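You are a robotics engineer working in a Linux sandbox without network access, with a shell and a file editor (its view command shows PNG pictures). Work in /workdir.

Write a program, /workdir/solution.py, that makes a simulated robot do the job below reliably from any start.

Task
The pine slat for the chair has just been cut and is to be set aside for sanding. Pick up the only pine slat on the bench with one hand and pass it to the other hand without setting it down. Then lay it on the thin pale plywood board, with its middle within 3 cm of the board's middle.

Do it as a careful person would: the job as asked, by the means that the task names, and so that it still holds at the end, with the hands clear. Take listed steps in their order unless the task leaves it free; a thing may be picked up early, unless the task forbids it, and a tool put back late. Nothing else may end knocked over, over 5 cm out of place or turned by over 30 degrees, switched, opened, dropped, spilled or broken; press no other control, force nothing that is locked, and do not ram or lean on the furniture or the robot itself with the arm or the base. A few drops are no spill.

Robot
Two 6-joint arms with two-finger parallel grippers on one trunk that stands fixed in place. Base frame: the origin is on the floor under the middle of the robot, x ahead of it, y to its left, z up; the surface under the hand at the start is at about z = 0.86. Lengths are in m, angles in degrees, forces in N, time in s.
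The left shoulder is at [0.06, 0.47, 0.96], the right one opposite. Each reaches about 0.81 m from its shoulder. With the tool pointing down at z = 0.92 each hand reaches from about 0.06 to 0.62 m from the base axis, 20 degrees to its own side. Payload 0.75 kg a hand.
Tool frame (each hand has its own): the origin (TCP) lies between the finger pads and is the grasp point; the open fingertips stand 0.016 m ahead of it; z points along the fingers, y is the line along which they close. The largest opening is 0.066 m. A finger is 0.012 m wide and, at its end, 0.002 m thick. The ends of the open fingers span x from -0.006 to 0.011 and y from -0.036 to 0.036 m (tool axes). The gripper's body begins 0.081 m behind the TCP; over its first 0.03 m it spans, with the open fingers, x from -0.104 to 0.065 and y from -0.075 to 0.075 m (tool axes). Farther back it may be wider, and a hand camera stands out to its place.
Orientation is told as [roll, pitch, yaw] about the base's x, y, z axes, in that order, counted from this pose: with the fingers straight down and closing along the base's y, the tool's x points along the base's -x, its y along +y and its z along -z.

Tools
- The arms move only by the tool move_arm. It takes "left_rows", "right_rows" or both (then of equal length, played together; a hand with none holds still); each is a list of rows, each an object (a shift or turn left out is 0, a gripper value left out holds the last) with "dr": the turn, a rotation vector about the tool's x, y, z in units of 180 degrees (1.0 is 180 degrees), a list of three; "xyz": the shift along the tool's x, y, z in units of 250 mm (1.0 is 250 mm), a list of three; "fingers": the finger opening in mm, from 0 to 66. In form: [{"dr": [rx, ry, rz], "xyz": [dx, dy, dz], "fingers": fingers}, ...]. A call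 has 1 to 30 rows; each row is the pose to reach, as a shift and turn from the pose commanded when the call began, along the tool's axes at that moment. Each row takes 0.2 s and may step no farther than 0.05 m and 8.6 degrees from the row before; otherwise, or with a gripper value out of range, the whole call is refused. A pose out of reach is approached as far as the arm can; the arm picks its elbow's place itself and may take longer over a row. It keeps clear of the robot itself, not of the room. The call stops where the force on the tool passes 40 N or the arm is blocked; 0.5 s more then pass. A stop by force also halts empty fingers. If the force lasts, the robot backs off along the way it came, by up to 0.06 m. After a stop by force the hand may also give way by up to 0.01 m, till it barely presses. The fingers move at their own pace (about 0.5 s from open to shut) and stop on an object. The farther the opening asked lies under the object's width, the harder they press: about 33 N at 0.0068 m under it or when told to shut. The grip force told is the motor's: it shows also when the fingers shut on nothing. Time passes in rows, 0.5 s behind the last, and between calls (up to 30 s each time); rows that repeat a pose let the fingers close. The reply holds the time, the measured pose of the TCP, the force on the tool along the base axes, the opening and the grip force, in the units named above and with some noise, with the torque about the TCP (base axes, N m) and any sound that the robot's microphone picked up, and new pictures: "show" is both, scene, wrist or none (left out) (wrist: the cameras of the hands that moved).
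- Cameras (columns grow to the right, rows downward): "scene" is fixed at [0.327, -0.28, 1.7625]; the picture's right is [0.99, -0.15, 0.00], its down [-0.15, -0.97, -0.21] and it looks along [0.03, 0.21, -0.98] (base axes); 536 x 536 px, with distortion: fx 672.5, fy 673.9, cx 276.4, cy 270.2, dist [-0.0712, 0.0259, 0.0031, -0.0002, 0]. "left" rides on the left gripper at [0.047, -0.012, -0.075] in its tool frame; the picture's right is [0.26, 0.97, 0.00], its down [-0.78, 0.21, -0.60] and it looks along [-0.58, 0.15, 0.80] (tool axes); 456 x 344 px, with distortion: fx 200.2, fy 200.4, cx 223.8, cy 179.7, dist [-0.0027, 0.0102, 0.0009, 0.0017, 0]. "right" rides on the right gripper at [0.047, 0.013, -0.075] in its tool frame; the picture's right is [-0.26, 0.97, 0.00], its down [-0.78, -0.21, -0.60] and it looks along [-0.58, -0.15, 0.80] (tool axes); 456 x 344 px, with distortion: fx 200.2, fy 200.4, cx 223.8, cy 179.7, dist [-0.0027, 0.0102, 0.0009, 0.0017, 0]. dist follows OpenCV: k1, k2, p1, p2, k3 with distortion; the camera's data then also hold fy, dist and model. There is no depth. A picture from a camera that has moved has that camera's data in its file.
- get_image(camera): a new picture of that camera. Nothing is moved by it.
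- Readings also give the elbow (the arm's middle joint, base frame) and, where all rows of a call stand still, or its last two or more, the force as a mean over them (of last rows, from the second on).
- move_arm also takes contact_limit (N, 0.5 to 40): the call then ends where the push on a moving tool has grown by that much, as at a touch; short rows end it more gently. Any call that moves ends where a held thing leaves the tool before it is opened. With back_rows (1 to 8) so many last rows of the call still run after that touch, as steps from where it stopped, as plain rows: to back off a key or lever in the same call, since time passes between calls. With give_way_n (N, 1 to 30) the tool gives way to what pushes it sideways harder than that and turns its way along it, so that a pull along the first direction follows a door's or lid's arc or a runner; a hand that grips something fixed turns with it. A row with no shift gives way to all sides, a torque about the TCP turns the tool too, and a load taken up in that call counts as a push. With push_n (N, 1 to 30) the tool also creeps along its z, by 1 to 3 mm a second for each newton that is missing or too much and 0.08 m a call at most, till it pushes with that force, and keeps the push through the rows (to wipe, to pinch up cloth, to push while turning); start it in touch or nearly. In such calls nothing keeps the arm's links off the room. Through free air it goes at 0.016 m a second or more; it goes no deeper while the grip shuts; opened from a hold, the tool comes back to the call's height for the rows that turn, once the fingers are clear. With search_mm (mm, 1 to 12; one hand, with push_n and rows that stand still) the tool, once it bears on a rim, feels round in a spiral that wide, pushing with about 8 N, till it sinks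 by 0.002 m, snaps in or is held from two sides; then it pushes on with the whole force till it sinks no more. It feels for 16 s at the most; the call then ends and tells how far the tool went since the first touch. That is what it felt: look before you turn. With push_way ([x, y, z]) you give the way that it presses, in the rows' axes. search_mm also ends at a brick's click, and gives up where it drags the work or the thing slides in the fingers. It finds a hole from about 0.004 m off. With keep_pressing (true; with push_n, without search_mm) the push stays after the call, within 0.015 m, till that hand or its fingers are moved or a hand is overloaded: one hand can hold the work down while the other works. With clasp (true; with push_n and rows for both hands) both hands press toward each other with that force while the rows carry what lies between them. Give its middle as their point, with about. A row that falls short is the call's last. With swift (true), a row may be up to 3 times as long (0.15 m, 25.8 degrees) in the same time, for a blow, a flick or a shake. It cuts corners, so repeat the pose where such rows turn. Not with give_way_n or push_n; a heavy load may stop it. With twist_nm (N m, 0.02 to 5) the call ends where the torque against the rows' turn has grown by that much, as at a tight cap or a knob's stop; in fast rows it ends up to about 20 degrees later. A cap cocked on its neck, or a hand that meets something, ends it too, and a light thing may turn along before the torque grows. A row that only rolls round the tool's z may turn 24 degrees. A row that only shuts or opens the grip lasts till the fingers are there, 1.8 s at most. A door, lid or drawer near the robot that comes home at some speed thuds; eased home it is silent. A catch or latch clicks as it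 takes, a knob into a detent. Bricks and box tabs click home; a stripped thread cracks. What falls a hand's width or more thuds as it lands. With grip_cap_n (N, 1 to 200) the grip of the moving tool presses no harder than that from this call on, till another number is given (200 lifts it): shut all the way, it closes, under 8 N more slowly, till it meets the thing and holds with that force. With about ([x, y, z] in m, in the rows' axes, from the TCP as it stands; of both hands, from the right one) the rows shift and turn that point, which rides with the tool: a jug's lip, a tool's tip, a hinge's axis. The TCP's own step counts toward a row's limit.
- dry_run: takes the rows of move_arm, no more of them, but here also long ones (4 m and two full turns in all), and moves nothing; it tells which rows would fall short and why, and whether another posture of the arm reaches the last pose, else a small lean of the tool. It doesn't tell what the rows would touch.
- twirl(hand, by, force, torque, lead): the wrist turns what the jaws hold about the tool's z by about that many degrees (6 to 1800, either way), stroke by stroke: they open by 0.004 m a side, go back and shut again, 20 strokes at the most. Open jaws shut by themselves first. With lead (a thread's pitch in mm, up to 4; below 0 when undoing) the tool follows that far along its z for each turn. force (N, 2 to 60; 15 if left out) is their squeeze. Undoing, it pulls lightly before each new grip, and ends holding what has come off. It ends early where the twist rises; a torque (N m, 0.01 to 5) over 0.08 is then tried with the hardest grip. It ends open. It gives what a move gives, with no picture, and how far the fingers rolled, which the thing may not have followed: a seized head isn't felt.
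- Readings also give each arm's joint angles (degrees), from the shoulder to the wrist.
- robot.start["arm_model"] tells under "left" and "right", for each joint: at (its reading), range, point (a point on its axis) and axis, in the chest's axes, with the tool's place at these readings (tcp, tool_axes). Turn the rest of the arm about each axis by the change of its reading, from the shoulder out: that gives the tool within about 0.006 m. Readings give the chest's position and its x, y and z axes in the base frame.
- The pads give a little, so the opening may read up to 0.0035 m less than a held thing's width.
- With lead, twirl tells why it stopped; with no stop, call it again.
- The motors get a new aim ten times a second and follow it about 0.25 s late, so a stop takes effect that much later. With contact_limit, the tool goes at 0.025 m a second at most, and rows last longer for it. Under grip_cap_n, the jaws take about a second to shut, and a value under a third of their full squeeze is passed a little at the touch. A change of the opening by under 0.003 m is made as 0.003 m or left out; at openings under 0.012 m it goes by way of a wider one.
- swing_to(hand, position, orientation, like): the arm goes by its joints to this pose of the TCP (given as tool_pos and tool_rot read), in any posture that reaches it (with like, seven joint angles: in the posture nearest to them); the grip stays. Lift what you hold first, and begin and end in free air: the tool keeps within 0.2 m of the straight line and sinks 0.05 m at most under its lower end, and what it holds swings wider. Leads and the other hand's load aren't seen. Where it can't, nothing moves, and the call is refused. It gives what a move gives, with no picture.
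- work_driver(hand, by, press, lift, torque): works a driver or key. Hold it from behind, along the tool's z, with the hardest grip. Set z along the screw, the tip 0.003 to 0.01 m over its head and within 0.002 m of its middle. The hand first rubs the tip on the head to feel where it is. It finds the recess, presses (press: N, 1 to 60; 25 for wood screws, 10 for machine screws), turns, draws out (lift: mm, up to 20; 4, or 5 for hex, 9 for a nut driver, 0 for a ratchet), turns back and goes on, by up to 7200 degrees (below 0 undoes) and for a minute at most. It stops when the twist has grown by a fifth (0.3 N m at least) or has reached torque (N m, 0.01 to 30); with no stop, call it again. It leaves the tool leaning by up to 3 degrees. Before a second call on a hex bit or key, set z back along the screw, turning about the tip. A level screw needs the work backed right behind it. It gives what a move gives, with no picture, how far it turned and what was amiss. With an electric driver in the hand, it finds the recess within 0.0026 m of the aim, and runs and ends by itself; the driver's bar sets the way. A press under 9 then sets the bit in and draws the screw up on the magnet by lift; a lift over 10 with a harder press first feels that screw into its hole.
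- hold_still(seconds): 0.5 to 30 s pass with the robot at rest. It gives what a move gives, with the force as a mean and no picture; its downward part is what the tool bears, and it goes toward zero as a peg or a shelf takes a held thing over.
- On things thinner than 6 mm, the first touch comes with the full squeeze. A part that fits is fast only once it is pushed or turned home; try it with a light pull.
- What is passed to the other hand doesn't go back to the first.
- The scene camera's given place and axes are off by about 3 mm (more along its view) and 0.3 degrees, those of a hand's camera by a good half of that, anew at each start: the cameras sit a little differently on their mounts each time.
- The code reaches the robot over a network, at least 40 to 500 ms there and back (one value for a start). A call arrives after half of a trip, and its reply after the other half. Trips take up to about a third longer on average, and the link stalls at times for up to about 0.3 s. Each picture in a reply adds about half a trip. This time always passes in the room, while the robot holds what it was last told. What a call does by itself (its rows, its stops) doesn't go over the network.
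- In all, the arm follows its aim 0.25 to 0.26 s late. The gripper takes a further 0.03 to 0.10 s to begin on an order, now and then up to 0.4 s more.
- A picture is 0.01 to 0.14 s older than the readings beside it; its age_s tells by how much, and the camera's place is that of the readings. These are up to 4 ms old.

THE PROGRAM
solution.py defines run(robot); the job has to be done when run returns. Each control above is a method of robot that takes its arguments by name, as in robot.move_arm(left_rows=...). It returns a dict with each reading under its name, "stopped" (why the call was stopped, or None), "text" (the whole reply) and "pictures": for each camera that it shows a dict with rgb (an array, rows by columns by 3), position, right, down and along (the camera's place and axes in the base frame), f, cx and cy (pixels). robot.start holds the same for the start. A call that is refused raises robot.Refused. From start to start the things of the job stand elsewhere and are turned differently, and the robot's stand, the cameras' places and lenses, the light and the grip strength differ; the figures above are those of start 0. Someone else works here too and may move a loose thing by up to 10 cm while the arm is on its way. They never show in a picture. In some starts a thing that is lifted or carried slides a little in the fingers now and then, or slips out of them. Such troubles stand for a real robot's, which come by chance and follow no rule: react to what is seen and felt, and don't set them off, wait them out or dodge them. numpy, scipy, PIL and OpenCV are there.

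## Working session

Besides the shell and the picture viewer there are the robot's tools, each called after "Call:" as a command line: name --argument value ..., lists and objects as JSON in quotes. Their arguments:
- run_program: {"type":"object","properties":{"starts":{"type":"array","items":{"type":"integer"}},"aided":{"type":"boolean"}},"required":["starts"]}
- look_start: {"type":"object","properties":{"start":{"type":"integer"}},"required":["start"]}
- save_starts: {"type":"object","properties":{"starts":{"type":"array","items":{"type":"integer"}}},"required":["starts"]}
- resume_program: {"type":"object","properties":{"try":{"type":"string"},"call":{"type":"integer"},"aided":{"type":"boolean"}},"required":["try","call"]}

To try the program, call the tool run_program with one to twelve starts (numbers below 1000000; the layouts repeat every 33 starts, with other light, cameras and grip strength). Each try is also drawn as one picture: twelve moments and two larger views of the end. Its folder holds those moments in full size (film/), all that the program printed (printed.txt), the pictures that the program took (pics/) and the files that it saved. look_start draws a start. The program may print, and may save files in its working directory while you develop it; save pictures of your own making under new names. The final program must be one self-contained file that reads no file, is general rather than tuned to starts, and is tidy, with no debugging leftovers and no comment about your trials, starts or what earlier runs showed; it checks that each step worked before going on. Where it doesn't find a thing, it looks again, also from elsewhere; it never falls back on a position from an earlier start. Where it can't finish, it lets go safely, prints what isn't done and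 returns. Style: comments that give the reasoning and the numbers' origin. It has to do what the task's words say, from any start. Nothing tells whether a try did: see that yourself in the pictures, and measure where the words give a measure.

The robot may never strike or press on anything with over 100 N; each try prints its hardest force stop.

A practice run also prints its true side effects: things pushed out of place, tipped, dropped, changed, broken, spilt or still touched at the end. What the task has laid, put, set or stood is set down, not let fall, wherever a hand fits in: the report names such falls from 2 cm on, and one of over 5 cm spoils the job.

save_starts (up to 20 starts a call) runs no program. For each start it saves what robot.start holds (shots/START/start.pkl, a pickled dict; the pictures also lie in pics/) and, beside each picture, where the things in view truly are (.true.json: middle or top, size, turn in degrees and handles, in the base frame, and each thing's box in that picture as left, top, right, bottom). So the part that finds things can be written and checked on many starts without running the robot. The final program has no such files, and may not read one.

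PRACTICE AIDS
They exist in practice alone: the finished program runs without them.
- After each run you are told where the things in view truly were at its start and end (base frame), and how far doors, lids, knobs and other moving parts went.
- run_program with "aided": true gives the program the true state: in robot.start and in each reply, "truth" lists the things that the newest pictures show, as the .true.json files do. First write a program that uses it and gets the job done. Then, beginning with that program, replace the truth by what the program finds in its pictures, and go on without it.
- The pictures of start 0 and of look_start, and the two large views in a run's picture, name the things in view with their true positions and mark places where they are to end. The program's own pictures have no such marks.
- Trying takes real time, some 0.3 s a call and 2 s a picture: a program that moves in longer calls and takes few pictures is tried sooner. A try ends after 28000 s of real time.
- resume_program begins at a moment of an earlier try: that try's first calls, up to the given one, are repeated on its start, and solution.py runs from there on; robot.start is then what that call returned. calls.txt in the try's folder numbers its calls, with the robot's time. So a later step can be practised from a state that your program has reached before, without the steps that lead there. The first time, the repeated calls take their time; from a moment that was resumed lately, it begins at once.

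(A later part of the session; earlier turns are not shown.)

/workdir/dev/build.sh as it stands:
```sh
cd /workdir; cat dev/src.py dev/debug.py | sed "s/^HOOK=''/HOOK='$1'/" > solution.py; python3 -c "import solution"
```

```bash
cd /workdir && cat dev/t28.py; echo ------; cat dev/t17.py; echo -----; cat dev/res.py; ls runs | tail -30
```

```text
# slat-on-board fits (watch, final check) against the truth, for source modules given as arguments
import sys,pickle,glob,os,importlib; sys.path.insert(0,'dev')
import cv2,numpy as np
from ov import picture
from multiprocessing import Pool
cv2.setNumThreads(1); np.set_printoptions(precision=1,suppress=True,linewidth=200)
M=[importlib.import_module(n) for n in sys.argv[1].split(',')]
def one(run):
    if not os.path.exists(run+'/log.pkl'): return []
    log=pickle.load(open(run+'/log.pkl','rb')); out=[]; S=B=None; rng=np.random.default_rng(int(run.split('start')[1]))
    for e in log:
        if e[0]=='call':
            S=None
            for t in e[5].get('truth') or []:
                if 'pine slat' in t['name']: S=t
                if 'plywood shim' in t['name']: B=t
        if e[0]!='fit' or not e[3].startswith(('watch','refine<spot')) or not S or not B or not e[4].get('board') or 'cam' not in e[4]: continue
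        pic=picture(run,e); b=e[4]['board']; true=np.array(S['centre'])+(b[0]-B['centre'])*[1,1,0]; A=e[5][1]
        if np.linalg.norm(true-e[5][0])>0.06: continue
        kind='final' if e[3].startswith('refine') else 'hover' if e[7][2]>0 else 'down'
        vs=[]
        for m in M:
            v=m.View(pic,True); v.camera=m.Pose(*pic['cam']); v.settle_on(m.Pose(*b),m.Pose(*b)); vs.append(v)
        for k in range(2):
            g=e[5][0]+A[:,0]*((true-e[5][0])@A[:,0]+rng.normal()*e[7][0]) if k else e[5][0]; o=[]
            for m,v in zip(M,vs):
                f=v.fit(m.Pose(g,A),e[6],e[7],e[8],(-0.14,1.0) if m.__name__=='src' and kind!='final' else e[9]); o.append([*((f.pose.place-true)@A)[:2]*1000*np.sign(A[0,0]),*f.ends*100])
            out.append((kind,run[5:],e[1],e[2],k,(g-true)@A[:,0]*1000*np.sign(A[0,0]),np.array(o)))
    return out
with Pool(2) as p: R=sum(p.map(one,sorted(sum((glob.glob('runs/'+g) for g in '01[2-9]*,02*'.split(',')),[])),1),[])
for kind in ('hover','down','final'):
    A=np.array([r[6] for r in R if r[0]==kind]); print(kind,len(A),'guess sd %.1f'%np.std([r[5] for r in R if r[0]==kind]))
    for i,m in enumerate(M): print('  ',m.__name__,'mean',A[:,i,:2].mean(0),'sd',A[:,i,:2].std(0),'>8:',(abs(A[:,i,0])>8).sum(),'>15:',(abs(A[:,i,0])>15).sum(),'max %.0f'%abs(A[:,i,0]).max())
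for r in sorted(R,key=lambda r:-abs(r[6][-1,0]))[:int(sys.argv[2])]: print(*r[:5],'g%.0f'%r[5],*r[6])
------
# redo logged survey views with the present source
import sys,pickle,glob; sys.path.insert(0,'dev')
import cv2,numpy as np
from src import *
from ov import picture
from multiprocessing import Pool
np.set_printoptions(precision=0,suppress=True,linewidth=200)
cv2.setNumThreads(1)
class R: start=None; Refused=Exception
def one(a):
    run,n=a; log=pickle.load(open(run+'/log.pkl','rb')); c=[c for c in log if c[0]=='call' and c[1]==n][0]; t=c[5]['truth']
    e=[e for e in log if e[0]=='fit' and e[1]==n][0]; scene=c[4]['show']=='scene'
    allt=[q for cc in log if cc[0]=='call' and cc[1]<=n for q in cc[5].get('truth') or []]
    ss=[q for q in allt if 'pine slat' in q['name']][-1]; bb=[q for q in allt if 'plywood shim' in q['name']][-1]
    s=level(ss['centre'],.879,ss['yaw']); job=Job(R); job.board=level(bb['centre'],.8645,bb['yaw']%180-90)
    v=View(picture(run,e),scene); ok=job.spot_board(v,True)
    old=[f for f in log if f[0]=='find' and f[1]==n and f[2][1]==0.038][0]; oq=Sighting(None,None,old[5],old[6]).quality()
    tr=open(run+'/trace.txt').read().splitlines(); before=[l for l in tr if l[:3].strip().isdigit() and int(l[:3])<n]
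    if any('regard_grip<pick' in l for l in before): job.origin=s
    last=[l for l in before if 'let_go<lay_down' in l or 'regard_grip<pick' in l]
    if last and 'lay_down' in last[-1]: job.laid=level(s.place+np.random.default_rng(n).normal(0,0.007,3),.879,s.yaw+2)
    r=job.spot_slat(v)
    return f"{run[5:]:13s} {n:3d} {'scene' if scene else 'hand '} board {ok:d} tilt{ss['tilt']} z{ss['centre'][2]} {'laid' if job.laid else 'fell' if job.origin else 'new '} oldq{oq:.2f} err{np.linalg.norm((old[4][0]-s.place)[:2])*1000:4.0f} | q{r.quality():.2f} {r.sides*100} {r.ends*100} err{s.local(r.pose.place)[:2]*1000} y{wrap(2*(r.pose.yaw-s.yaw))/2:.1f}"
J=[]
for run in sorted(sum((glob.glob('runs/'+g) for g in sys.argv[1].split(',')),[])):
    log=pickle.load(open(run+'/log.pkl','rb')); calls={c[1]:c for c in log if c[0]=='call'}
    for e in log:
        if e[0]=='find' and e[2][1]==0.038:
            s=[q for q in calls[e[1]][5].get('truth') or [] if 'pine slat' in q['name']]
            if 'all' in sys.argv or (s and s[0]['tilt']>1): J.append((run,e[1]))
with Pool(2) as p: print('\n'.join(p.map(one,J,1)))
-----
import sys,glob,pickle,re,numpy as np
lo=int(sys.argv[1]); hi=int(sys.argv[2]) if len(sys.argv)>2 else 9999
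for run in sorted(glob.glob('runs/*')):
    if not lo<=int(run.split('/')[1].split('_')[0])<=hi: continue
    tr=open(run+'/trace.txt').read().splitlines()
    log=pickle.load(open(run+'/log.pkl','rb')); calls=[e for e in log if e[0]=='call']
    t=calls[-1][5].get('truth') or []; o=''
    s=[x for x in t if 'pine slat' in x['name']]; b=[x for x in t if 'plywood shim' in x['name']]
    if s and b: o=f"true {((np.array(s[0]['centre'])-b[0]['centre'])*1000).round(0)} askew {(s[0]['yaw']-b[0]['yaw'])%180-90:.0f} tilt {s[0]['tilt']}"
    f=[l for l in tr if ' find ' in l][-2:]; q=[re.search(r'q([\d.]+)',l).group(1) for l in f]
    F=max(np.linalg.norm(c[5][h+'_contact_force']) for c in calls for h in('left','right'))
    stops=[f"{c[1]}:{c[5]['stopped'][-60:] if 'changed by as much' not in c[5]['stopped'] else 'touch'}" for c in calls if c[5]['stopped']]
    print(run[5:],len(calls),'calls',o,'q',q,'Fmax %.0f'%F,stops,[l[:70] for l in tr if l.startswith(('Setback','Not done','Done'))])
020_start129
020_start130
020_start131
020_start132
020_start133
020_start73
020_start98
021_start134
021_start135
021_start136
021_start137
021_start138
021_start139
021_start140
021_start141
021_start142
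022_start134
022_start135
022_start140
022_start143
023_start144
023_start145
023_start146
023_start147
024_start134
024_start148
024_start149
024_start150
024_start151
024_start152
```

```bash
cd /workdir && cp dev/src.py dev/src_v8.py && sh dev/build.sh "" && grep -n "^HOOK" solution.py
```

```text
962:HOOK=''
```

Call:
run_program --starts '[25,73,98,148,126,42]' --aided true

```text
start 25: the program ran to its end; ended at 150 s after 50 calls; force stops 0; side effects: none; picture: runs/025_start25/film.png
truly, at the start (base frame, m): rough cut pine slat middle [0.47, -0.166, 0.87], turned -22.0 degrees; plywood shim middle [0.413, 0.015, 0.864], turned -93.0 degrees; spare clamp pad middle [0.525, 0.187, 0.974], turned -65.0 degrees; white pail middle [0.63, 0.228, 0.903], turned -90.0 degrees
truly, at the end (base frame, m): rough cut pine slat middle [0.411, 0.023, 0.879], turned -169.0 degrees; plywood shim middle [0.411, 0.025, 0.864], turned -93.0 degrees; spare clamp pad middle [0.525, 0.187, 0.974], turned -65.0 degrees; wood filler tub middle [0.632, 0.365, 0.917], turned -60.0 degrees; white pail middle [0.63, 0.228, 0.903], turned -90.0 degrees
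truly, parts that move: toolbox latch turns from 0 (shut) to 100 (open) degrees: 0 at the start, 0 to 0 on the way, 0 at the end; toolbox handle turns from 0 (shut) to 90 (open) degrees: -0 at the start, -0 to -0 on the way, -0 at the end; toolbox lid turns from 0 (shut) to 105 (open) degrees: -0 at the start, -0 to -0 on the way, -0 at the end
hook 
Done: the slat has been passed and lies on the middle of the board.

start 73: the program ran to its end; ended at 176 s after 54 calls; force stops 0; side effects: none; picture: runs/025_start73/film.png
truly, at the start (base frame, m): rough cut pine slat middle [0.461, -0.144, 0.87], turned -22.0 degrees; plywood shim middle [0.465, 0.037, 0.864], turned -98.0 degrees; spare clamp pad middle [0.475, 0.188, 0.974], turned -65.0 degrees; white pail middle [0.58, 0.228, 0.903], turned -90.0 degrees; steel lacing needle middle [0.579, -0.618, 0.863], turned 90.0 degrees; filler tub lid middle [0.582, 0.365, 0.972], turned -60.0 degrees; wood filler tub middle [0.582, 0.365, 0.917], turned -60.0 degrees; lacing cord middle [0.701, -0.712, 0.863]; grey shop rag middle [0.698, 0.034, 0.874], its own corners [[0.624, 0.096, 0.88], [0.677, 0.035, 0.861], [0.735, -0.052, 0.861], [0.774, 0.068, 0.872]], 40% lying open; pine offcut middle [0.665, -0.9, 0.87], turned -70.0 degrees; rubbing alcohol bottle middle [0.56, 0.475, 0.939], turned -55.0 degrees; bar clamp middle [0.687, 0.371, 1.029], turned 39.0 degrees; bar clamp jaw middle [0.679, 0.365, 0.934], slid to -0.0006 (shut -0.016, open 0.227); bar clamp middle [0.707, 0.347, 1.027], turned 35.0 degrees; bar clamp jaw middle [0.698, 0.341, 0.928], slid to -0.0006 (shut -0.01, open 0.23)
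truly, at the end (base frame, m): rough cut pine slat middle [0.462, 0.019, 0.879], turned -179.0 degrees; plywood shim middle [0.465, 0.029, 0.864], turned -98.0 degrees; spare clamp pad middle [0.475, 0.188, 0.974], turned -65.0 degrees; white pail middle [0.58, 0.228, 0.903], turned -90.0 degrees; steel lacing needle middle [0.579, -0.618, 0.863], turned 90.0 degrees
truly, parts that move: bar clamp jaw slides from -16 (shut) to 227 (open) mm: -0.6 at the start, -0.6 to -0.6 on the way, -0.6 at the end; bar clamp jaw slides from -10 (shut) to 230 (open) mm: -0.6 at the start, -0.6 to -0.6 on the way, -0.6 at the end; bar clamp screw handle turns from -180 (shut) to 1440 (open) degrees: 0 at the start, 0 to 0 on the way, 0 at the end; toolbox latch turns from 0 (shut) to 100 (open) degrees: 0 at the start, 0 to 0 on the way, 0 at the end; toolbox handle turns from 0 (shut) to 90 (open) degrees: -0 at the start, -0 to -0 on the way, -0 at the end; blue spray bottle trigger turns from 0 (shut) to 22 (open) degrees: -0 at the start, -0 to -0 on the way, -0 at the end; toolbox lid turns from 0 (shut) to 105 (open) degrees: -0 at the start, -0 to -0 on the way, -0 at the end
hook 
Done: the slat has been passed and lies on the middle of the board.

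start 98: the program ran to its end; ended at 153 s after 55 calls; force stops 0; side effects: none; picture: runs/025_start98/film.png
truly, at the start (base frame, m): rough cut pine slat middle [0.579, -0.199, 0.87], turned -22.0 degrees; plywood shim middle [0.43, 0.032, 0.864], turned 100.0 degrees; spare clamp pad middle [0.525, 0.238, 0.974], turned -65.0 degrees; steel lacing needle middle [0.629, -0.568, 0.863], turned 90.0 degrees; white pail middle [0.63, 0.278, 0.903], turned -90.0 degrees; filler tub lid middle [0.632, 0.415, 0.972], turned -60.0 degrees; wood filler tub middle [0.632, 0.415, 0.917], turned -60.0 degrees; pine offcut middle [0.715, -0.85, 0.87], turned -70.0 degrees
truly, at the end (base frame, m): rough cut pine slat middle [0.423, 0.026, 0.879], turned -158.0 degrees; plywood shim middle [0.43, 0.033, 0.864], turned 100.0 degrees; spare clamp pad middle [0.525, 0.238, 0.974], turned -65.0 degrees; filler tub lid middle [0.632, 0.415, 0.972], turned -60.0 degrees; wood filler tub middle [0.632, 0.415, 0.917], turned -60.0 degrees; white pail middle [0.63, 0.278, 0.903], turned -90.0 degrees; steel lacing needle middle [0.629, -0.568, 0.863], turned 90.0 degrees
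truly, parts that move: toolbox latch turns from 0 (shut) to 100 (open) degrees: 0 at the start, 0 to 0 on the way, 0 at the end; toolbox handle turns from 0 (shut) to 90 (open) degrees: -0 at the start, -0 to -0 on the way, -0 at the end
hook 
Done: the slat has been passed and lies on the middle of the board.

start 148: the program ran to its end; ended at 115 s after 48 calls; force stops 0; side effects: none; picture: runs/025_start148/film.png
truly, at the start (base frame, m): rough cut pine slat middle [0.468, -0.104, 0.87], turned -22.0 degrees; plywood shim middle [0.454, 0.062, 0.864], turned -90.0 degrees; spare clamp pad middle [0.475, 0.187, 0.974], turned -65.0 degrees; filler tub lid middle [0.582, 0.365, 0.972], turned -60.0 degrees; white pail middle [0.58, 0.228, 0.903], turned -90.0 degrees; wood filler tub middle [0.582, 0.365, 0.917], turned -60.0 degrees; grey shop rag middle [0.698, 0.034, 0.874], its own corners [[0.624, 0.095, 0.88], [0.677, 0.035, 0.861], [0.735, -0.052, 0.861], [0.774, 0.068, 0.872]], 40% lying open; rubbing alcohol bottle middle [0.56, 0.475, 0.939], turned -55.0 degrees
truly, at the end (base frame, m): rough cut pine slat middle [0.451, 0.059, 0.879], turned -172.0 degrees; plywood shim middle [0.451, 0.072, 0.864], turned -91.0 degrees; spare clamp pad middle [0.475, 0.187, 0.974], turned -65.0 degrees; filler tub lid middle [0.582, 0.365, 0.972], turned -60.0 degrees; rubbing alcohol bottle middle [0.56, 0.475, 0.939], turned -55.0 degrees; wood filler tub middle [0.582, 0.365, 0.917], turned -60.0 degrees; white pail middle [0.58, 0.228, 0.903], turned -90.0 degrees; toolbox lid middle [0.57, 0.7, 1.049], turned to -0.0 degrees (shut 0.0, open 105.0); bar clamp middle [0.687, 0.371, 1.029], turned 39.0 degrees; bar clamp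 jaw middle [0.679, 0.364, 0.934], slid to -0.0006 (shut -0.016, open 0.227); white spray bottle middle [0.686, 0.44, 0.994], turned -128.0 degrees; black toolbox middle [0.57, 0.7, 0.927], turned -4.0 degrees; bar clamp middle [0.707, 0.347, 1.027], turned 35.0 degrees; bar clamp jaw middle [0.698, 0.341, 0.928], slid to -0.0006 (shut -0.01, open 0.23)
truly, parts that move: toolbox latch turns from 0 (shut) to 100 (open) degrees: 0 at the start, 0 to 0 on the way, 0 at the end; toolbox lid turns from 0 (shut) to 105 (open) degrees: -0 at the start, -0 to -0 on the way, -0 at the end; white spray bottle trigger turns from 0 (shut) to 22 (open) degrees: -0 at the start, -0 to -0 on the way, -0 at the end; bar clamp jaw slides from -16 (shut) to 227 (open) mm: -0.6 at the start, -0.6 to -0.6 on the way, -0.6 at the end; bar clamp screw handle turns from -180 (shut) to 1440 (open) degrees: 0 at the start, 0 to 0 on the way, 0 at the end; toolbox handle turns from 0 (shut) to 90 (open) degrees: -0 at the start, -0 to -0 on the way, -0 at the end; blue spray bottle trigger turns from 0 (shut) to 22 (open) degrees: -0 at the start, -0 to -0 on the way, -0 at the end; bar clamp jaw slides from -10 (shut) to 230 (open) mm: -0.6 at the start, -0.6 to -0.6 on the way, -0.6 at the end
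hook 
Done: the slat has been passed and lies on the middle of the board.

start 126: the program ran to its end; ended at 191 s after 74 calls; force stops 0; side effects: none; picture: runs/025_start126/film.png
truly, at the start (base frame, m): rough cut pine slat middle [0.455, -0.208, 0.87], turned -22.0 degrees; plywood shim middle [0.488, 0.017, 0.864], turned 82.0 degrees; spare clamp pad middle [0.525, 0.237, 0.974], turned -65.0 degrees; white pail middle [0.63, 0.278, 0.903], turned -90.0 degrees; filler tub lid middle [0.632, 0.415, 0.972], turned -60.0 degrees; pine offcut middle [0.715, -0.85, 0.87], turned -70.0 degrees; wood filler tub middle [0.632, 0.415, 0.917], turned -60.0 degrees; grey shop rag middle [0.748, 0.084, 0.874], its own corners [[0.674, 0.145, 0.88], [0.727, 0.085, 0.861], [0.785, -0.002, 0.861], [0.824, 0.118, 0.872]], 40% lying open; lacing cord middle [0.751, -0.662, 0.863]
truly, at the end (base frame, m): rough cut pine slat middle [0.495, 0.017, 0.879], turned -177.0 degrees; plywood shim middle [0.487, 0.023, 0.864], turned 82.0 degrees; spare clamp pad middle [0.525, 0.237, 0.974], turned -65.0 degrees; filler tub lid middle [0.632, 0.415, 0.972], turned -60.0 degrees; rubbing alcohol bottle middle [0.61, 0.525, 0.939], turned -55.0 degrees; wood filler tub middle [0.632, 0.415, 0.917], turned -60.0 degrees; white pail middle [0.63, 0.278, 0.903], turned -90.0 degrees
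truly, parts that move: toolbox latch turns from 0 (shut) to 100 (open) degrees: 0 at the start, 0 to 0 on the way, 0 at the end; toolbox handle turns from 0 (shut) to 90 (open) degrees: -0 at the start, -0 to -0 on the way, -0 at the end
hook 
Done: the slat has been passed and lies on the middle of the board.

start 42: the program ran to its end; ended at 146 s after 61 calls; force stops 0; side effects: none; picture: runs/025_start42/film.png
truly, at the start (base frame, m): rough cut pine slat middle [0.478, -0.208, 0.87], turned -22.0 degrees; plywood shim middle [0.455, -0.005, 0.864], turned 107.0 degrees; spare clamp pad middle [0.525, 0.188, 0.974], turned -65.0 degrees; white pail middle [0.63, 0.228, 0.903], turned -90.0 degrees; filler tub lid middle [0.632, 0.365, 0.972], turned -60.0 degrees; wood filler tub middle [0.632, 0.365, 0.917], turned -60.0 degrees; steel lacing needle middle [0.629, -0.618, 0.863], turned 90.0 degrees; bar clamp middle [0.737, 0.371, 1.029], turned 39.0 degrees; bar clamp jaw middle [0.729, 0.365, 0.934], slid to -0.0006 (shut -0.016, open 0.227); bar clamp middle [0.757, 0.347, 1.027], turned 35.0 degrees; bar clamp jaw middle [0.748, 0.341, 0.928], slid to -0.0006 (shut -0.01, open 0.23); grey shop rag middle [0.748, 0.034, 0.874], its own corners [[0.674, 0.096, 0.88], [0.727, 0.035, 0.861], [0.785, -0.052, 0.861], [0.824, 0.068, 0.872]], 40% lying open; bar clamp screw handle middle [0.763, 0.393, 0.983], turned to 0.0 degrees (shut -180.0, open 1440.0)
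truly, at the end (base frame, m): rough cut pine slat middle [0.445, 0.002, 0.879], turned -169.0 degrees; plywood shim middle [0.452, 0.006, 0.864], turned 105.0 degrees; spare clamp pad middle [0.525, 0.188, 0.974], turned -65.0 degrees; filler tub lid middle [0.632, 0.365, 0.972], turned -60.0 degrees; wood filler tub middle [0.632, 0.365, 0.917], turned -60.0 degrees; white pail middle [0.63, 0.228, 0.903], turned -90.0 degrees
truly, parts that move: bar clamp jaw slides from -16 (shut) to 227 (open) mm: -0.6 at the start, -0.6 to -0.6 on the way, -0.6 at the end; bar clamp jaw slides from -10 (shut) to 230 (open) mm: -0.6 at the start, -0.6 to -0.6 on the way, -0.6 at the end; bar clamp screw handle turns from -180 (shut) to 1440 (open) degrees: 0 at the start, 0 to 0 on the way, 0 at the end; toolbox latch turns from 0 (shut) to 100 (open) degrees: 0 at the start, 0 to 0 on the way, 0 at the end; toolbox handle turns from 0 (shut) to 90 (open) degrees: -0 at the start, -0 to -0 on the way, -0 at the end; toolbox lid turns from 0 (shut) to 105 (open) degrees: -0 at the start, -0 to -0 on the way, -0 at the end
hook 
Done: the slat has been passed and lies on the middle of the board.
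```

```bash
cd /workdir && python3 dev/res.py 25; grep -v "fit \(left\|right\)" runs/025_start148/trace.txt | tail -32 | cut -c1-230
```

```text
025_start126 74 calls true [ 8. -6. 15.] askew 11 tilt 0 q ['0.54', '0.59'] Fmax 28 [] ['Done: the slat has been passed and lies on the middle of the board.']
025_start148 48 calls true [  0. -13.  15.] askew 9 tilt 0 q ['0.54', '0.65'] Fmax 27 [] ['Done: the slat has been passed and lies on the middle of the board.']
025_start25 50 calls true [ 0. -2. 15.] askew 14 tilt 0 q ['0.50', '0.66'] Fmax 26 [] ['Done: the slat has been passed and lies on the middle of the board.']
025_start42 61 calls true [-7. -4. 15.] askew -4 tilt 0 q ['0.38', '0.67'] Fmax 33 [] ['Done: the slat has been passed and lies on the middle of the board.']
025_start73 54 calls true [ -3. -10.  15.] askew 9 tilt 0 q ['0.39', '0.65'] Fmax 23 [] ['Done: the slat has been passed and lies on the middle of the board.']
025_start98 55 calls true [-7. -7. 15.] askew 12 tilt 0 q ['0.32', '0.65'] Fmax 30 [] ['Done: the slat has been passed and lies on the middle of the board.']
 36 t88 lay_down<_hlay Lx1 [412.3  56.2 925.2] [  0.2 -35.   12.9] F[ 4.2 -9.1  3.9] w37.4 g25 S[0.451, 0.055, 0.927] y-168.0 t4
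 37 t90 touch_down<lay_down Lx6 [413.1  56.2 895.4] [ -0.2 -35.   12.9] F[ 1.5 -3.8  4.4] w37.4 g25 S[0.451, 0.054, 0.897] y-168.0 t4
 38 t92 touch_down<lay_down Lx4 [412.6  56.9 887.3] [ -0.3 -35.   13.1] F[ 1.2 -2.7  6. ] w37.4 g25 S[0.451, 0.054, 0.889] y-168.0 t4
 39 t93 touch_down<lay_down Lx4 [413.3  55.9 880.9] [ -0.5 -35.1  13.1] F[ 1.3 -3.8  5.3] w37.4 g25 S[0.452, 0.053, 0.88] y-169.0 t1
 40 t95 touch_down<lay_down Lx4 [415.3  54.9 880.5] [ -0.9 -35.8  12.9] F[ 0.4 -3.8 12.2] w37.4 g25 S[0.454, 0.051, 0.88] y-170.0 t1
 41 t97 touch_down<lay_down Lx4 [416.9  54.3 880.3] [ -1.2 -36.4  12.8] F[-1.6 -4.5 17.4] w37.4 g25 S[0.455, 0.05, 0.88] y-170.0 t1
 42 t98 touch_down<lay_down Lx4 [415.6  55.2 880.3] [ -0.2 -36.1  11.9] F[-1.2  5.3  3.6] w37.4 g25 S[0.454, 0.051, 0.879] y-170.0 t0
 43 scene  S[0.454, 0.051, 0.879] y-170.0 t0
 43    fit scene B refine<find sides[68.5 58.1] ends[53.  24.9] d[-4.7 -1.5  0. ] ypr[0.9 0.  0. ] at[453.3  61.5 864.5] 0.9
 43    fit scene B refine<find sides[67.7 57.7] ends[55.9 27.7] d[-5.9 -7.   0. ] ypr[7.5 0.  0. ] at[454.4  63.  864.5] -0.5
 43    fit scene B refine<find sides[67.7 58.2] ends[53.8 26.4] d[-11.7   1.5   0. ] ypr[-6.4  0.   0. ] at[452.2  61.5 864.5] 1.6
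 43    fit scene B refine<find sides[36.1 32.3] ends[51.4 25. ] d[-7.9  5.7  0. ] ypr[4.5 0.  0. ] at[457.   74.4 864.5] -11.5
 43    fit scene B refine<find sides[28.8 32.1] ends[37.  25.1] d[-1.1  3.7  0. ] ypr[2.8 0.  0. ] at[457.8  88.5 864.5] 18.8
 43    fit scene B refine<find sides[68.4 58.1] ends[53.2 24.9] d[ 2.4 -0.6  0. ] ypr[0.6 0.  0. ] at[453.3  61.5 864.5] 0.9
 43    find scene [270. 140.   9.] q0.54 sides[67.7 57.7] ends[55.9 27.7] at[454.4  63.  864.5] -0.5
 43    fit scene B spot_board<_hspot sides[68.3 58.2] ends[52.9 25.3] d[ 2.3 -0.3  0. ] ypr[0.3 0.  0. ] at[453.2  61.8 864.5] 0.6
 43    fit scene S watch<lay_down sides[57.5 66.4] ends[83.5 19.9] d[-5.4 -6.9  0. ] ypr[-1.5  0.   0. ] at[449.5  50.1 879. ] 10.3
 44 t106 fingers<let_go Lx4 [415.1  55.3 880.4] [ -0.3 -35.8  12.2] F[ 0.7 -2.5  4.8] w65.6 g0 S[0.452, 0.058, 0.879] y-171.0 t0 B[0.452, 0.071, 0.864] y-91.0
 45 t108 let_go<lay_down Lx6 [392.9  54.6 928.6] [  2.4 -34.7  11.3] F[ 1.2  0.3 -8.6] w66.0 g0 S[0.451, 0.059, 0.879] y-172.0 t0 B[0.451, 0.072, 0.864] y-91.0
 46 t110 rise<park Lx7 [ 390.9   54.3 1066. ] [  1.8 -35.   11.5] F[ -2.9   7.  -10. ] w66.0 g0 S[0.451, 0.059, 0.879] y-172.0 t0
 47 t113 park<survey Lx11 [ 290.6  401.1 1103.1] [-1.7 -0.4  0. ] F[11.2 -4.7  5.1] w66.0 g0 S[0.451, 0.059, 0.879] y-172.0 t0
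 48 scene  S[0.451, 0.059, 0.879] y-172.0 t0
 48    fit scene B refine<find sides[64.  73.3] ends[54.9 58.9] d[-3.7 -1.2  0. ] ypr[-0.8  0.   0. ] at[445.3  70.8 864.5] -0.8
 48    fit scene B refine<find sides[63.4 73.6] ends[54. 58.] d[-0.5 -6.5  0. ] ypr[6.8 0.  0. ] at[445.8  70.7 864.5] -1.2
 48    fit scene B refine<find sides[51.5 42.4] ends[40.7 35.3] d[-0.2 -3.9  0. ] ypr[0.9 0.  0. ] at[451.4 107.4 864.5] 8.9
 48    fit scene B refine<find sides[49.4 42.4] ends[43.4 33.2] d[5.3 3.2 0. ] ypr[-3.9  0.   0. ] at[451.8 111.3 864.5] 12.1
 48    fit scene B refine<find sides[44.2 44.4] ends[42.6 49.9] d[-4.3  2.1  0. ] ypr[7.5 0.  0. ] at[446.6  79.9 864.5] -8.5
 48    fit scene B refine<find sides[64.7 73.1] ends[54.7 58.9] d[-7.9  9.   0. ] ypr[-1.5  0.   0. ] at[445.2  70.7 864.5] -0.8
 48    find scene [270. 140.   9.] q0.65 sides[64.7 73.1] ends[54.7 58.9] at[445.2  70.7 864.5] -0.8
 48    fit scene B spot_board<_hspot sides[68.6 70.1] ends[52.3 45.8] d[-3.2  8.   0. ] ypr[-1.2  0.   0. ] at[449.9  69.7 864.5] -0.6
 48    fit scene S refine<spot_slat sides[72.8 88.6] ends[81.6 63.2] d[-1.8  9.4  0. ] ypr[-2.  0.  0.] at[446.1  59.  879. ] 8.4
Done: the slat has been passed and lies on the middle of the board.
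```

```bash
cd /workdir && grep -v "fit \(left\|right\)" runs/025_start126/trace.txt | tail -64 | cut -c1-230
```

```text
 44    fit scene B refine<find sides[41.3 46.9] ends[66.5 17.1] d[ -9.8 -17.2   0. ] ypr[8. 0. 0.] at[489.   15.1 864.5] -14.0
 44    fit scene B refine<find sides[29.9 41.2] ends[56.3 22.8] d[-6.6 -3.1  0. ] ypr[-8.  0.  0.] at[489.7   4.5 864.5] 0.0
 44    fit scene B refine<find sides[66.1 67.3] ends[76.6 19.1] d[0.8 0.6 0. ] ypr[-0.7  0.   0. ] at[487.5  11.4 864.5] -7.8
 44    find scene [270. 140.   9.] q0.55 sides[66.1 67.3] ends[76.6 19.1] at[487.5  11.4 864.5] -7.8
 44    fit scene B spot_board<_hspot sides[65.9 67.5] ends[76.6 19.3] d[0.6 0.6 0. ] ypr[-0.5  0.   0. ] at[487.3  11.4 864.5] -7.7
 44    fit scene S watch<lay_down sides[30.9 63.9] ends[30. 23.] d[-12.8 -12.7  -3.7] ypr[1.5 2.4 0. ] at[477.   -4.7 912.3] 7.8
 45 t130 lay_down<_hlay Lx4 [452.2  20.6 908. ] [  2.2 -34.2   4.1] F[ 13.6 -24.1  -1.2] w37.4 g33 S[0.476, 0.006, 0.901] y-174.0 t3
 46 t131 lay_down<_hlay Lx4 [456.   21.7 926.5] [  0.8 -34.5   4.8] F[ -1.4   1.7 -10. ] w37.4 g33 S[0.48, 0.007, 0.92] y-174.0 t4
 47 t132 lay_down<_hlay Lx1 [456.4  21.5 931.4] [  0.4 -34.8   5. ] F[ 2.4 -3.5 -7.9] w37.4 g33 S[0.481, 0.007, 0.925] y-174.0 t5
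 48 t135 touch_down<lay_down Lx7 [458.8  17.7 919.8] [ -3.  -36.1   7. ] F[ 2.8 -6.9  4.6] w37.4 g32 S[0.482, 0.002, 0.914] y-174.0 t7
 49 t136 touch_down<lay_down Lx4 [459.3  16.9 914.7] [ -3.2 -36.2   7.2] F[ 1.5 -5.   4.1] w37.4 g33 S[0.483, 0.001, 0.909] y-174.0 t8
 50 t138 touch_down<lay_down Lx4 [459.6  16.9 905.2] [ -3.2 -36.2   7.2] F[ 1.2 -4.5  5.4] w37.4 g33 S[0.483, 0.001, 0.9] y-174.0 t8
 51 t140 touch_down<lay_down Lx4 [459.7  16.9 897.4] [ -3.1 -36.2   7.2] F[ 2.4 -4.4  5. ] w37.4 g33 S[0.483, 0.0, 0.891] y-174.0 t8
 52 t142 touch_down<lay_down Lx4 [460.6  16.1 892.8] [ -3.4 -36.4   7.3] F[ 1.2 -3.5  5.4] w37.1 g32 S[0.484, -0.001, 0.886] y-175.0 t6
 53 t143 touch_down<lay_down Lx4 [462.   15.7 888. ] [ -3.7 -36.8   7.4] F[ 3.1 -4.3  7.8] w37.4 g33 S[0.485, -0.002, 0.88] y-176.0 t5
 54 t145 touch_down<lay_down Lx4 [464.   15.1 885.1] [ -4.  -37.4   7.4] F[ 0.9 -2.   8.1] w38.1 g33 S[0.486, -0.003, 0.879] y-176.0 t6
 55 t147 touch_down<lay_down Lx4 [464.8  15.  883.3] [ -4.1 -37.9   7.1] F[ 2.7 -7.1 13.9] w37.8 g33 S[0.487, -0.003, 0.88] y-177.0 t6
 56 t148 touch_down<lay_down Lx4 [463.9  15.9 883.2] [ -3.1 -37.6   6.1] F[-1.6  2.8  2.6] w37.1 g34 S[0.487, -0.002, 0.881] y-177.0 t5
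 57 scene  S[0.487, -0.002, 0.881] y-177.0 t5
 57    fit scene B refine<find sides[58.3 58.2] ends[14.2 21. ] d[-15.    0.6   0. ] ypr[0.3 0.  0. ] at[554.8   1.9 864.5] -7.7
 57    fit scene B refine<find sides[49.6 53.2] ends[12.6 52.3] d[ -0.5 -11.5   0. ] ypr[-5.9  0.   0. ] at[577.5   0.5 864.5] -5.9
 57    fit scene B refine<find sides[58.2 60.9] ends[28.4 24.6] d[ 3.1 -8.5  0. ] ypr[7.6 0.  0. ] at[499.8   9.9 864.5] -8.4
 57    fit scene B refine<find sides[32.5 32.1] ends[51.5 18.8] d[-3.1 -2.5  0. ] ypr[2.4 0.  0. ] at[502.9  28.8 864.5] -21.6
 57    fit scene B refine<find sides[15.9 31.5] ends[13.7 74.6] d[2.1 0.9 0. ] ypr[0.4 0.  0. ] at[557.   66.8 864.5] 82.4
 57    fit scene B refine<find sides[55.1 60.5] ends[53.1 21.7] d[ 0.8 -0.2  0. ] ypr[0.3 0.  0. ] at[488.1  11.1 864.5] -7.4
 57    find scene [270. 140.   9.] q0.48 sides[55.1 60.5] ends[53.1 21.7] at[488.1  11.1 864.5] -7.4
 57    fit scene B spot_board<_hspot sides[55.  60.4] ends[53.2 22. ] d[ 0.6 -0.1  0. ] ypr[0.2 0.  0. ] at[487.9  11.2 864.5] -7.5
 57    fit scene S watch<lay_down sides[51.5 59.6] ends[87.2 48.5] d[-11.5  -9.1   0. ] ypr[-1.7  0.   0. ] at[484.8  -5.4 879. ] 2.6
 58 t157 lay_down<_hlay Lx4 [462.1  35.  895. ] [  3.  -32.5   4.5] F[ -0.8   1.1 -10. ] w37.1 g33 S[0.487, 0.021, 0.891] y-174.0 t2
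 59 t158 lay_down<_hlay Lx4 [466.1  32.4 928.9] [ -0.2 -34.6   5.7] F[ 0.9 -4.1 -7.5] w37.1 g33 S[0.491, 0.018, 0.927] y-175.0 t2
 60 t160 touch_down<lay_down Lx6 [470.3  29.1 919.3] [ -3.2 -36.    7.3] F[ 3.6 -7.   4.2] w37.1 g33 S[0.494, 0.013, 0.917] y-175.0 t5
 61 t162 touch_down<lay_down Lx4 [470.1  29.4 913.8] [ -3.4 -36.1   7.4] F[ 0.  -0.7  3.8] w37.1 g34 S[0.494, 0.013, 0.912] y-175.0 t5
 62 t164 touch_down<lay_down Lx4 [470.3  29.2 905.6] [ -3.5 -36.1   7.6] F[ 2.  -3.6  5.6] w37.1 g33 S[0.494, 0.013, 0.903] y-175.0 t5
 63 t165 touch_down<lay_down Lx4 [470.7  29.5 897.6] [ -3.4 -36.1   7.4] F[ 2.  -5.   5.2] w37.1 g33 S[0.494, 0.013, 0.895] y-176.0 t5
 64 t167 touch_down<lay_down Lx4 [471.1  29.6 890.2] [ -3.5 -36.2   7.6] F[ 2.7 -3.7  5.7] w37.1 g33 S[0.494, 0.013, 0.888] y-175.0 t5
 65 t169 touch_down<lay_down Lx4 [471.   28.9 884. ] [ -3.6 -36.2   7.5] F[ 1.5 -4.8  6.9] w37.1 g33 S[0.494, 0.012, 0.881] y-176.0 t5
 66 t170 touch_down<lay_down Lx4 [473.   28.5 883.9] [ -4.  -36.9   7.6] F[ 0.6 -3.9  9.9] w37.1 g33 S[0.496, 0.011, 0.881] y-176.0 t6
 67 t172 touch_down<lay_down Lx4 [474.7  27.5 883.3] [ -4.3 -37.7   7.5] F[ 2.6 -7.6 16.8] w37.4 g33 S[0.497, 0.009, 0.881] y-176.0 t6
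 68 t174 touch_down<lay_down Lx4 [473.7  28.2 883.2] [ -3.1 -37.3   6.2] F[-4.2  6.7  2.5] w37.1 g33 S[0.497, 0.01, 0.881] y-177.0 t5
 69 scene  S[0.496, 0.011, 0.881] y-177.0 t5
 69    fit scene B refine<find sides[50.7 69.7] ends[59.4 34.4] d[ 2.1 -0.1  0. ] ypr[0.7 0.  0. ] at[488.5  10.6 864.5] -7.3
 69    fit scene B refine<find sides[55.1 59.8] ends[10.4 23.4] d[-17.8   2.4   0. ] ypr[1.7 0.  0. ] at[564.2   0.2 864.5] -8.3
 69    fit scene B refine<find sides[48.6 55. ] ends[11.6 41.1] d[-5.6 -4.2  0. ] ypr[-4.9  0.   0. ] at[584.4  -1.1 864.5] -6.9
 69    fit scene B refine<find sides[18.5 33.5] ends[19.8 76.3] d[ 3.1 -3.6  0. ] ypr[-0.3  0.   0. ] at[558.9  66.3 864.5] 83.7
 69    fit scene B refine<find sides[53.2 57.2] ends[12.4 22.1] d[-16.9   7.1   0. ] ypr[8. 0. 0.] at[564.   -0.7 864.5] -10.0
 69    fit scene B refine<find sides[50.7 69.6] ends[59.6 34.7] d[ 0.5 -0.5  0. ] ypr[0.1 0.  0. ] at[488.3  10.7 864.5] -7.3
 69    find scene [270. 140.   9.] q0.54 sides[50.7 69.6] ends[59.6 34.7] at[488.3  10.7 864.5] -7.3
 69    fit scene B spot_board<_hspot sides[50.7 69.5] ends[59.7 34.7] d[ 0.4 -0.5  0. ] ypr[0.1 0.  0. ] at[488.3  10.7 864.5] -7.3
 69    fit scene S watch<lay_down sides[48.6 60. ] ends[87.  43.3] d[ 0.2 -0.8  0. ] ypr[-0.5  0.   0. ] at[494.8   5.8 879. ] 3.9
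 70 t182 fingers<let_go Lx4 [472.7  27.9 884.5] [ -3.3 -37.    6.7] F[-1.7  3.7  4.1] w65.6 g0 S[0.496, 0.016, 0.879] y-177.0 t0 B[0.487, 0.022, 0.864] y82.0
 71 t184 let_go<lay_down Lx6 [449.3  32.1 927.7] [ -0.4 -35.3   6.1] F[-0.4  1.1 -8.9] w65.9 g0 S[0.495, 0.017, 0.879] y-177.0 t0 B[0.487, 0.023, 0.864] y82.0
 72 t186 rise<park Lx7 [ 440.2   44.8 1062.9] [ -0.6 -35.4   6.2] F[-0.8  3.5 -8.9] w65.9 g0 S[0.495, 0.017, 0.879] y-177.0 t0
 73 t189 park<survey Lx11 [ 293.4  403.6 1103.7] [-2.4 -0.9 -0.3] F[11.6 -3.9  6.6] w65.9 g0 S[0.495, 0.017, 0.879] y-177.0 t0
 74 scene  S[0.495, 0.017, 0.879] y-177.0 t0
 74    fit scene B refine<find sides[64.3 72.9] ends[61.  31.2] d[-2.4  0.1  0. ] ypr[0.3 0.  0. ] at[484.9  17.3 864.5] -7.7
 74    fit scene B refine<find sides[64.5 72.4] ends[60.8 30.1] d[-6.6  0.7  0. ] ypr[7.9 0.  0. ] at[485.6  17.3 864.5] -8.1
 74    fit scene B refine<find sides[64.1 73.2] ends[60.7 31.3] d[-0.2 -3.6  0. ] ypr[-7.4  0.   0. ] at[484.8  17.4 864.5] -7.4
 74    fit scene B refine<find sides[60.7 69.9] ends[56. 35.] d[0.5 8.3 0. ] ypr[-8.  0.  0.] at[484.9  16.7 864.5] -6.0
 74    fit scene B refine<find sides[30.4 31.7] ends[48.5 16.2] d[-4.7  5.7  0. ] ypr[-0.4  0.   0. ] at[500.7  39.4 864.5] -26.4
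 74    fit scene B refine<find sides[64.3 72.8] ends[61.  31.1] d[-4.   6.1  0. ] ypr[-0.3  0.   0. ] at[485.1  17.2 864.5] -7.7
 74    find scene [270. 140.   9.] q0.59 sides[64.1 73.2] ends[60.7 31.3] at[484.8  17.4 864.5] -7.4
 74    fit scene B spot_board<_hspot sides[64.6 71.8] ends[58.3 30.1] d[-2.4  5.7  0. ] ypr[-0.3  0.   0. ] at[486.7  16.6 864.5] -7.6
 74    fit scene S refine<spot_slat sides[51.4 86.7] ends[86.1 10.3] d[-0.5  5.9  0. ] ypr[0.1 0.  0. ] at[493.9  11.7 879. ] 4.0
Done: the slat has been passed and lies on the middle of the board.
```

```bash
cd /workdir && sh dev/build.sh "blindall" && grep -n "^HOOK" solution.py; for s in 25 73 98 42; do echo == $s; grep -v "refine<find" runs/025_start$s/trace.txt | tail -9 | cut -c1-200; done
```

```text
962:HOOK='blindall'
== 25
 47    fit scene B spot_board<_hspot sides[45.9 60.3] ends[54.  32.3] d[1.3 8.  0. ] ypr[-0.1  0.   0. ] at[416.5  23.7 864.5] -2.9
 47    fit scene S refine<spot_slat sides[47.8 85.3] ends[34.1 25.8] d[-3.4  7.6  0. ] ypr[0. 0. 0.] at[412.9  24.  879. ] 10.4
 47    find scene [300.  38.  20.] q0.50 sides[48.5 84.9] ends[33.6 27.3] at[412.7  23.8 879. ] 11.2
 48 t140 hand_views<survey Rx13 [ 358.1 -182.8 1100.6] [ -0.4 -31.2  79.6] F[-9.3 -7.1 -5.6] w65.9 g0 S[0.411, 0.023, 0.879] y-169.0 t0
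 49 handview  S[0.411, 0.023, 0.879] y-169.0 t0
 49    find hand [270. 140.   9.] q0.66 sides[72.6 75.5] ends[48.2 58.3] at[410.4  19.3 865.5] -5.3
 49    fit right S refine<spot_slat sides[44.3 88. ] ends[69.2 69.2] d[0.2 3.  0. ] ypr[0.5 0.  0. ] tcp[ -96.1 -187.9  221.8] [ 68.7 -31.3  -0.4]
 50 t150 park<advance Rx13 [ 296.9 -394.1 1097.1] [0.8 0.  0.9] F[9.2 4.9 4. ] w65.9 g0 S[0.411, 0.023, 0.879] y-169.0 t0
Done: the slat has been passed and lies on the middle of the board.
== 73
 51    find hand [270. 140.   9.] q0.57 sides[72.6 68.6] ends[49.1 29.4] at[472.3  32.  865.3] -6.0
 51    fit right S refine<spot_slat sides[28.4 82.3] ends[63.1  3.3] d[-1.8 -6.9  0. ] ypr[1.4 0.  0. ] tcp[ -59.6 -176.   222.8] [ 77.8 -31.5  -0.2]
 51    find hand [300.  38.  20.] q0.39 sides[24.4 78.3] ends[64.3 14.8] at[463.7  18.7 879. ] 4.0
 52 t167 hand_views<survey Rx4 [ 429.1 -189.7 1097.8] [ -0.3 -32.   80.4] F[7.9 5.2 4.8] w65.9 g0 S[0.462, 0.019, 0.879] y-179.0 t0
 53 handview  S[0.462, 0.019, 0.879] y-179.0 t0
 53    find hand [270. 140.   9.] q0.65 sides[75.8 72.3] ends[48.4 51.6] at[470.9  29.5 863.1] -7.5
 53    fit right S refine<spot_slat sides[36.1 81.4] ends[85.4 19.2] d[-4.3 -6.2  0. ] ypr[1.6 0.  0. ] tcp[ -41.4 -207.9  218.6] [ 78.3 -32.   -0.2]
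 54 t176 park<advance Rx13 [ 289.6 -399.5 1099.3] [0.6 0.2 0.3] F[10.9  4.2  4.5] w65.9 g0 S[0.462, 0.019, 0.879] y-179.0 t0
Done: the slat has been passed and lies on the middle of the board.
== 98
 52 scene  S[0.423, 0.026, 0.879] y-158.0 t0
 52    find scene [270. 140.   9.] q0.32 sides[29.3 24.3] ends[33.6 68.3] at[425.5  88.2 864.5] 2.4
 52    fit scene B spot_board<_hspot sides[ 2.3 16.2] ends[55.6 18.3] d[-3.  -4.6  0. ] ypr[-0.7  0.   0. ] at[435.4  37.9 864.5] 8.8
 53 t144 hand_views<survey Rx13 [ 381.4 -157.2 1101.4] [ -0.9 -31.3  79.8] F[-11.2  -8.1  -5.8] w65.9 g0 S[0.423, 0.026, 0.879] y-158.0 t0
 54 handview  S[0.423, 0.026, 0.879] y-158.0 t0
 54    find hand [270. 140.   9.] q0.65 sides[70.4 74.4] ends[57.3 49.3] at[436.8  44.  868.1] 9.6
 54    fit right S refine<spot_slat sides[37.7 83.7] ends[61.7 50.7] d[-0.8  1.8  0. ] ypr[0.5 0.  0. ] tcp[-112.6 -163.2  222.7] [ 58.9 -31.4  -1. ]
 55 t153 park<advance Rx13 [ 294.2 -393.3 1095.7] [0.5 0.6 0.8] F[11.6  4.2  5.3] w65.9 g0 S[0.423, 0.026, 0.879] y-158.0 t0
Done: the slat has been passed and lies on the middle of the board.
== 42
 58 scene  S[0.445, 0.002, 0.879] y-169.0 t0
 58    find scene [270. 140.   9.] q0.38 sides[55.5 56. ] ends[33.1  8. ] at[438.4 100.6 864.5] 10.0
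 58    fit scene B spot_board<_hspot sides[16.9 14.1] ends[48.5 20.3] d[1.6 0.4 0. ] ypr[0.9 0.  0. ] at[457.1  -3.6 864.5] 18.3
 59 t136 hand_views<survey Rx13 [ 400.  -201.9 1099.9] [  0.  -31.3  79.4] F[-13.4  -7.2  -6.8] w66.0 g0 S[0.445, 0.002, 0.879] y-169.0 t0
 60 handview  S[0.445, 0.002, 0.879] y-169.0 t0
 60    find hand [270. 140.   9.] q0.67 sides[77.4 75.9] ends[54.  50.3] at[448.5  -1.6 851.7] 14.0
 60    fit right S refine<spot_slat sides[38.5 83.2] ends[71.6 36.9] d[-15.6   0.3   0. ] ypr[-3.1  0.   0. ] tcp[ -70.4 -184.6  221.2] [ 70.4 -31.4   0. ]
 61 t146 park<advance Rx13 [ 295.1 -394.5 1096.2] [ 0.8 -0.2  1.1] F[12.1  5.   6.1] w66.0 g0 S[0.445, 0.002, 0.879] y-169.0 t0
Done: the slat has been passed and lies on the middle of the board.
```

Call:
run_program --starts '[153,154]' --aided true

```text
start 153: the program ran to its end; ended at 126 s after 67 calls; force stops 0; side effects: none; picture: runs/026_start153/film.png
truly, at the start (base frame, m): rough cut pine slat middle [0.526, -0.227, 0.87], turned -22.0 degrees; plywood shim middle [0.416, 0.007, 0.864], turned 119.0 degrees; spare clamp pad middle [0.475, 0.187, 0.974], turned -65.0 degrees; steel lacing needle middle [0.579, -0.618, 0.863], turned 90.0 degrees; white pail middle [0.58, 0.228, 0.903], turned -90.0 degrees; filler tub lid middle [0.582, 0.365, 0.972], turned -60.0 degrees; wood filler tub middle [0.582, 0.365, 0.917], turned -60.0 degrees; lacing cord middle [0.701, -0.712, 0.863]; alcohol bottle cap middle [0.56, 0.475, 1.014], turned -55.0 degrees; pine offcut middle [0.665, -0.9, 0.87], turned -70.0 degrees; rubbing alcohol bottle middle [0.56, 0.475, 0.939], turned -55.0 degrees
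truly, at the end (base frame, m): rough cut pine slat middle [0.413, 0.009, 0.879], turned -159.0 degrees; plywood shim middle [0.412, 0.014, 0.864], turned 118.0 degrees; alcohol bottle cap middle [0.56, 0.475, 1.014], turned -55.0 degrees; spare clamp pad middle [0.475, 0.187, 0.974], turned -65.0 degrees; filler tub lid middle [0.582, 0.365, 0.972], turned -60.0 degrees; rubbing alcohol bottle middle [0.56, 0.475, 0.939], turned -55.0 degrees; wood filler tub middle [0.582, 0.365, 0.917], turned -60.0 degrees; toolbox handle middle [0.567, 0.658, 1.072], turned to -0.0 degrees (shut 0.0, open 90.0); white pail middle [0.58, 0.228, 0.903], turned -90.0 degrees; blue spray bottle middle [0.644, 0.513, 0.976], turned -166.0 degrees; toolbox lid middle [0.57, 0.7, 1.049], turned to -0.0 degrees (shut 0.0, open 105.0); white spray bottle trigger middle [0.707, 0.467, 1.091], turned to -0.0 degrees (shut 0.0, open 22.0); bar clamp middle [0.687, 0.371, 1.029], turned 39.0 degrees; bar clamp jaw middle [0.679, 0.364, 0.934], slid to -0.0006 (shut -0.016, open 0.227); steel lacing needle middle [0.579, -0.618, 0.863], turned 90.0 degrees; white spray bottle middle [0.686, 0.44, 0.994], turned -128.0 degrees
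truly, parts that move: toolbox latch turns from 0 (shut) to 100 (open) degrees: 0 at the start, 0 to 0 on the way, 0 at the end; bar clamp jaw slides from -16 (shut) to 227 (open) mm: -0.6 at the start, -0.6 to -0.6 on the way, -0.6 at the end; bar clamp screw handle turns from -180 (shut) to 1440 (open) degrees: 0 at the start, 0 to 0 on the way, 0 at the end; toolbox handle turns from 0 (shut) to 90 (open) degrees: -0 at the start, -0 to -0 on the way, -0 at the end; blue spray bottle trigger turns from 0 (shut) to 22 (open) degrees: -0 at the start, -0 to -0 on the way, -0 at the end; toolbox lid turns from 0 (shut) to 105 (open) degrees: -0 at the start, -0 to -0 on the way, -0 at the end; white spray bottle trigger turns from 0 (shut) to 22 (open) degrees: -0 at the start, -0 to -0 on the way, -0 at the end
hook blindall
Not done: laying the slat on the middle of the board (the board was not found).

start 154: the program ran to its end; ended at 144 s after 62 calls; force stops 0; side effects: none; picture: runs/026_start154/film.png
truly, at the start (base frame, m): rough cut pine slat middle [0.425, -0.225, 0.87], turned -22.0 degrees; plywood shim middle [0.451, -0.028, 0.864], turned 74.0 degrees; spare clamp pad middle [0.475, 0.187, 0.974], turned -65.0 degrees; white pail middle [0.58, 0.228, 0.903], turned -90.0 degrees; filler tub lid middle [0.582, 0.365, 0.972], turned -60.0 degrees; wood filler tub middle [0.582, 0.365, 0.917], turned -60.0 degrees; grey shop rag middle [0.698, 0.034, 0.874], its own corners [[0.624, 0.095, 0.88], [0.677, 0.035, 0.861], [0.735, -0.052, 0.861], [0.774, 0.068, 0.872]], 40% lying open; rubbing alcohol bottle middle [0.56, 0.475, 0.939], turned -55.0 degrees; bar clamp middle [0.687, 0.371, 1.029], turned 39.0 degrees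; bar clamp jaw middle [0.679, 0.364, 0.934], slid to -0.0006 (shut -0.016, open 0.227); bar clamp middle [0.707, 0.347, 1.027], turned 35.0 degrees; bar clamp jaw middle [0.698, 0.341, 0.928], slid to -0.0006 (shut -0.01, open 0.23)
truly, at the end (base frame, m): rough cut pine slat middle [0.463, -0.019, 0.879], turned 178.0 degrees; plywood shim middle [0.451, -0.028, 0.864], turned 74.0 degrees; alcohol bottle cap middle [0.56, 0.475, 1.014], turned -55.0 degrees; spare clamp pad middle [0.475, 0.187, 0.974], turned -65.0 degrees; filler tub lid middle [0.582, 0.365, 0.972], turned -60.0 degrees; wood filler tub middle [0.582, 0.365, 0.917], turned -60.0 degrees; toolbox handle middle [0.567, 0.658, 1.072], turned to -0.0 degrees (shut 0.0, open 90.0); white pail middle [0.58, 0.228, 0.903], turned -90.0 degrees; blue spray bottle middle [0.644, 0.513, 0.976], turned -166.0 degrees; toolbox lid middle [0.57, 0.7, 1.049], turned to -0.0 degrees (shut 0.0, open 105.0); white spray bottle trigger middle [0.707, 0.467, 1.091], turned to -0.0 degrees (shut 0.0, open 22.0); bar clamp middle [0.687, 0.371, 1.029], turned 39.0 degrees; white spray bottle middle [0.686, 0.44, 0.994], turned -128.0 degrees; black toolbox middle [0.57, 0.7, 0.927], turned -4.0 degrees
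truly, parts that move: bar clamp jaw slides from -16 (shut) to 227 (open) mm: -0.6 at the start, -0.6 to -0.6 on the way, -0.6 at the end; bar clamp jaw slides from -10 (shut) to 230 (open) mm: -0.6 at the start, -0.6 to -0.6 on the way, -0.6 at the end; bar clamp screw handle turns from -180 (shut) to 1440 (open) degrees: 0 at the start, 0 to 0 on the way, 0 at the end; toolbox latch turns from 0 (shut) to 100 (open) degrees: 0 at the start, 0 to 0 on the way, 0 at the end; toolbox handle turns from 0 (shut) to 90 (open) degrees: -0 at the start, -0 to -0 on the way, -0 at the end; blue spray bottle trigger turns from 0 (shut) to 22 (open) degrees: -0 at the start, -0 to -0 on the way, -0 at the end; toolbox lid turns from 0 (shut) to 105 (open) degrees: -0 at the start, -0 to -0 on the way, -0 at the end; white spray bottle trigger turns from 0 (shut) to 22 (open) degrees: -0 at the start, -0 to -0 on the way, -0 at the end
hook blindall
Not done: laying the slat on the middle of the board (the board was not found).
```

```bash
cd /workdir && cp dev/src.py solution.py && python3 -c "import solution" && awk 'length>120' solution.py | wc -l && grep -n -i -E "open\(|pickle|truth|debug|start [0-9]|trial|imread|print" solution.py; python3 -m pyflakes solution.py 2>&1 | head
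```

```text
0
879:                print("Setback:", setback)
903:        print("Done: the slat has been passed and lies on the middle of the board.")
907:        print(f"Not done: {passing}laying the slat on the middle of the board ({trouble}).")
python3.13: No module named pyflakes
```

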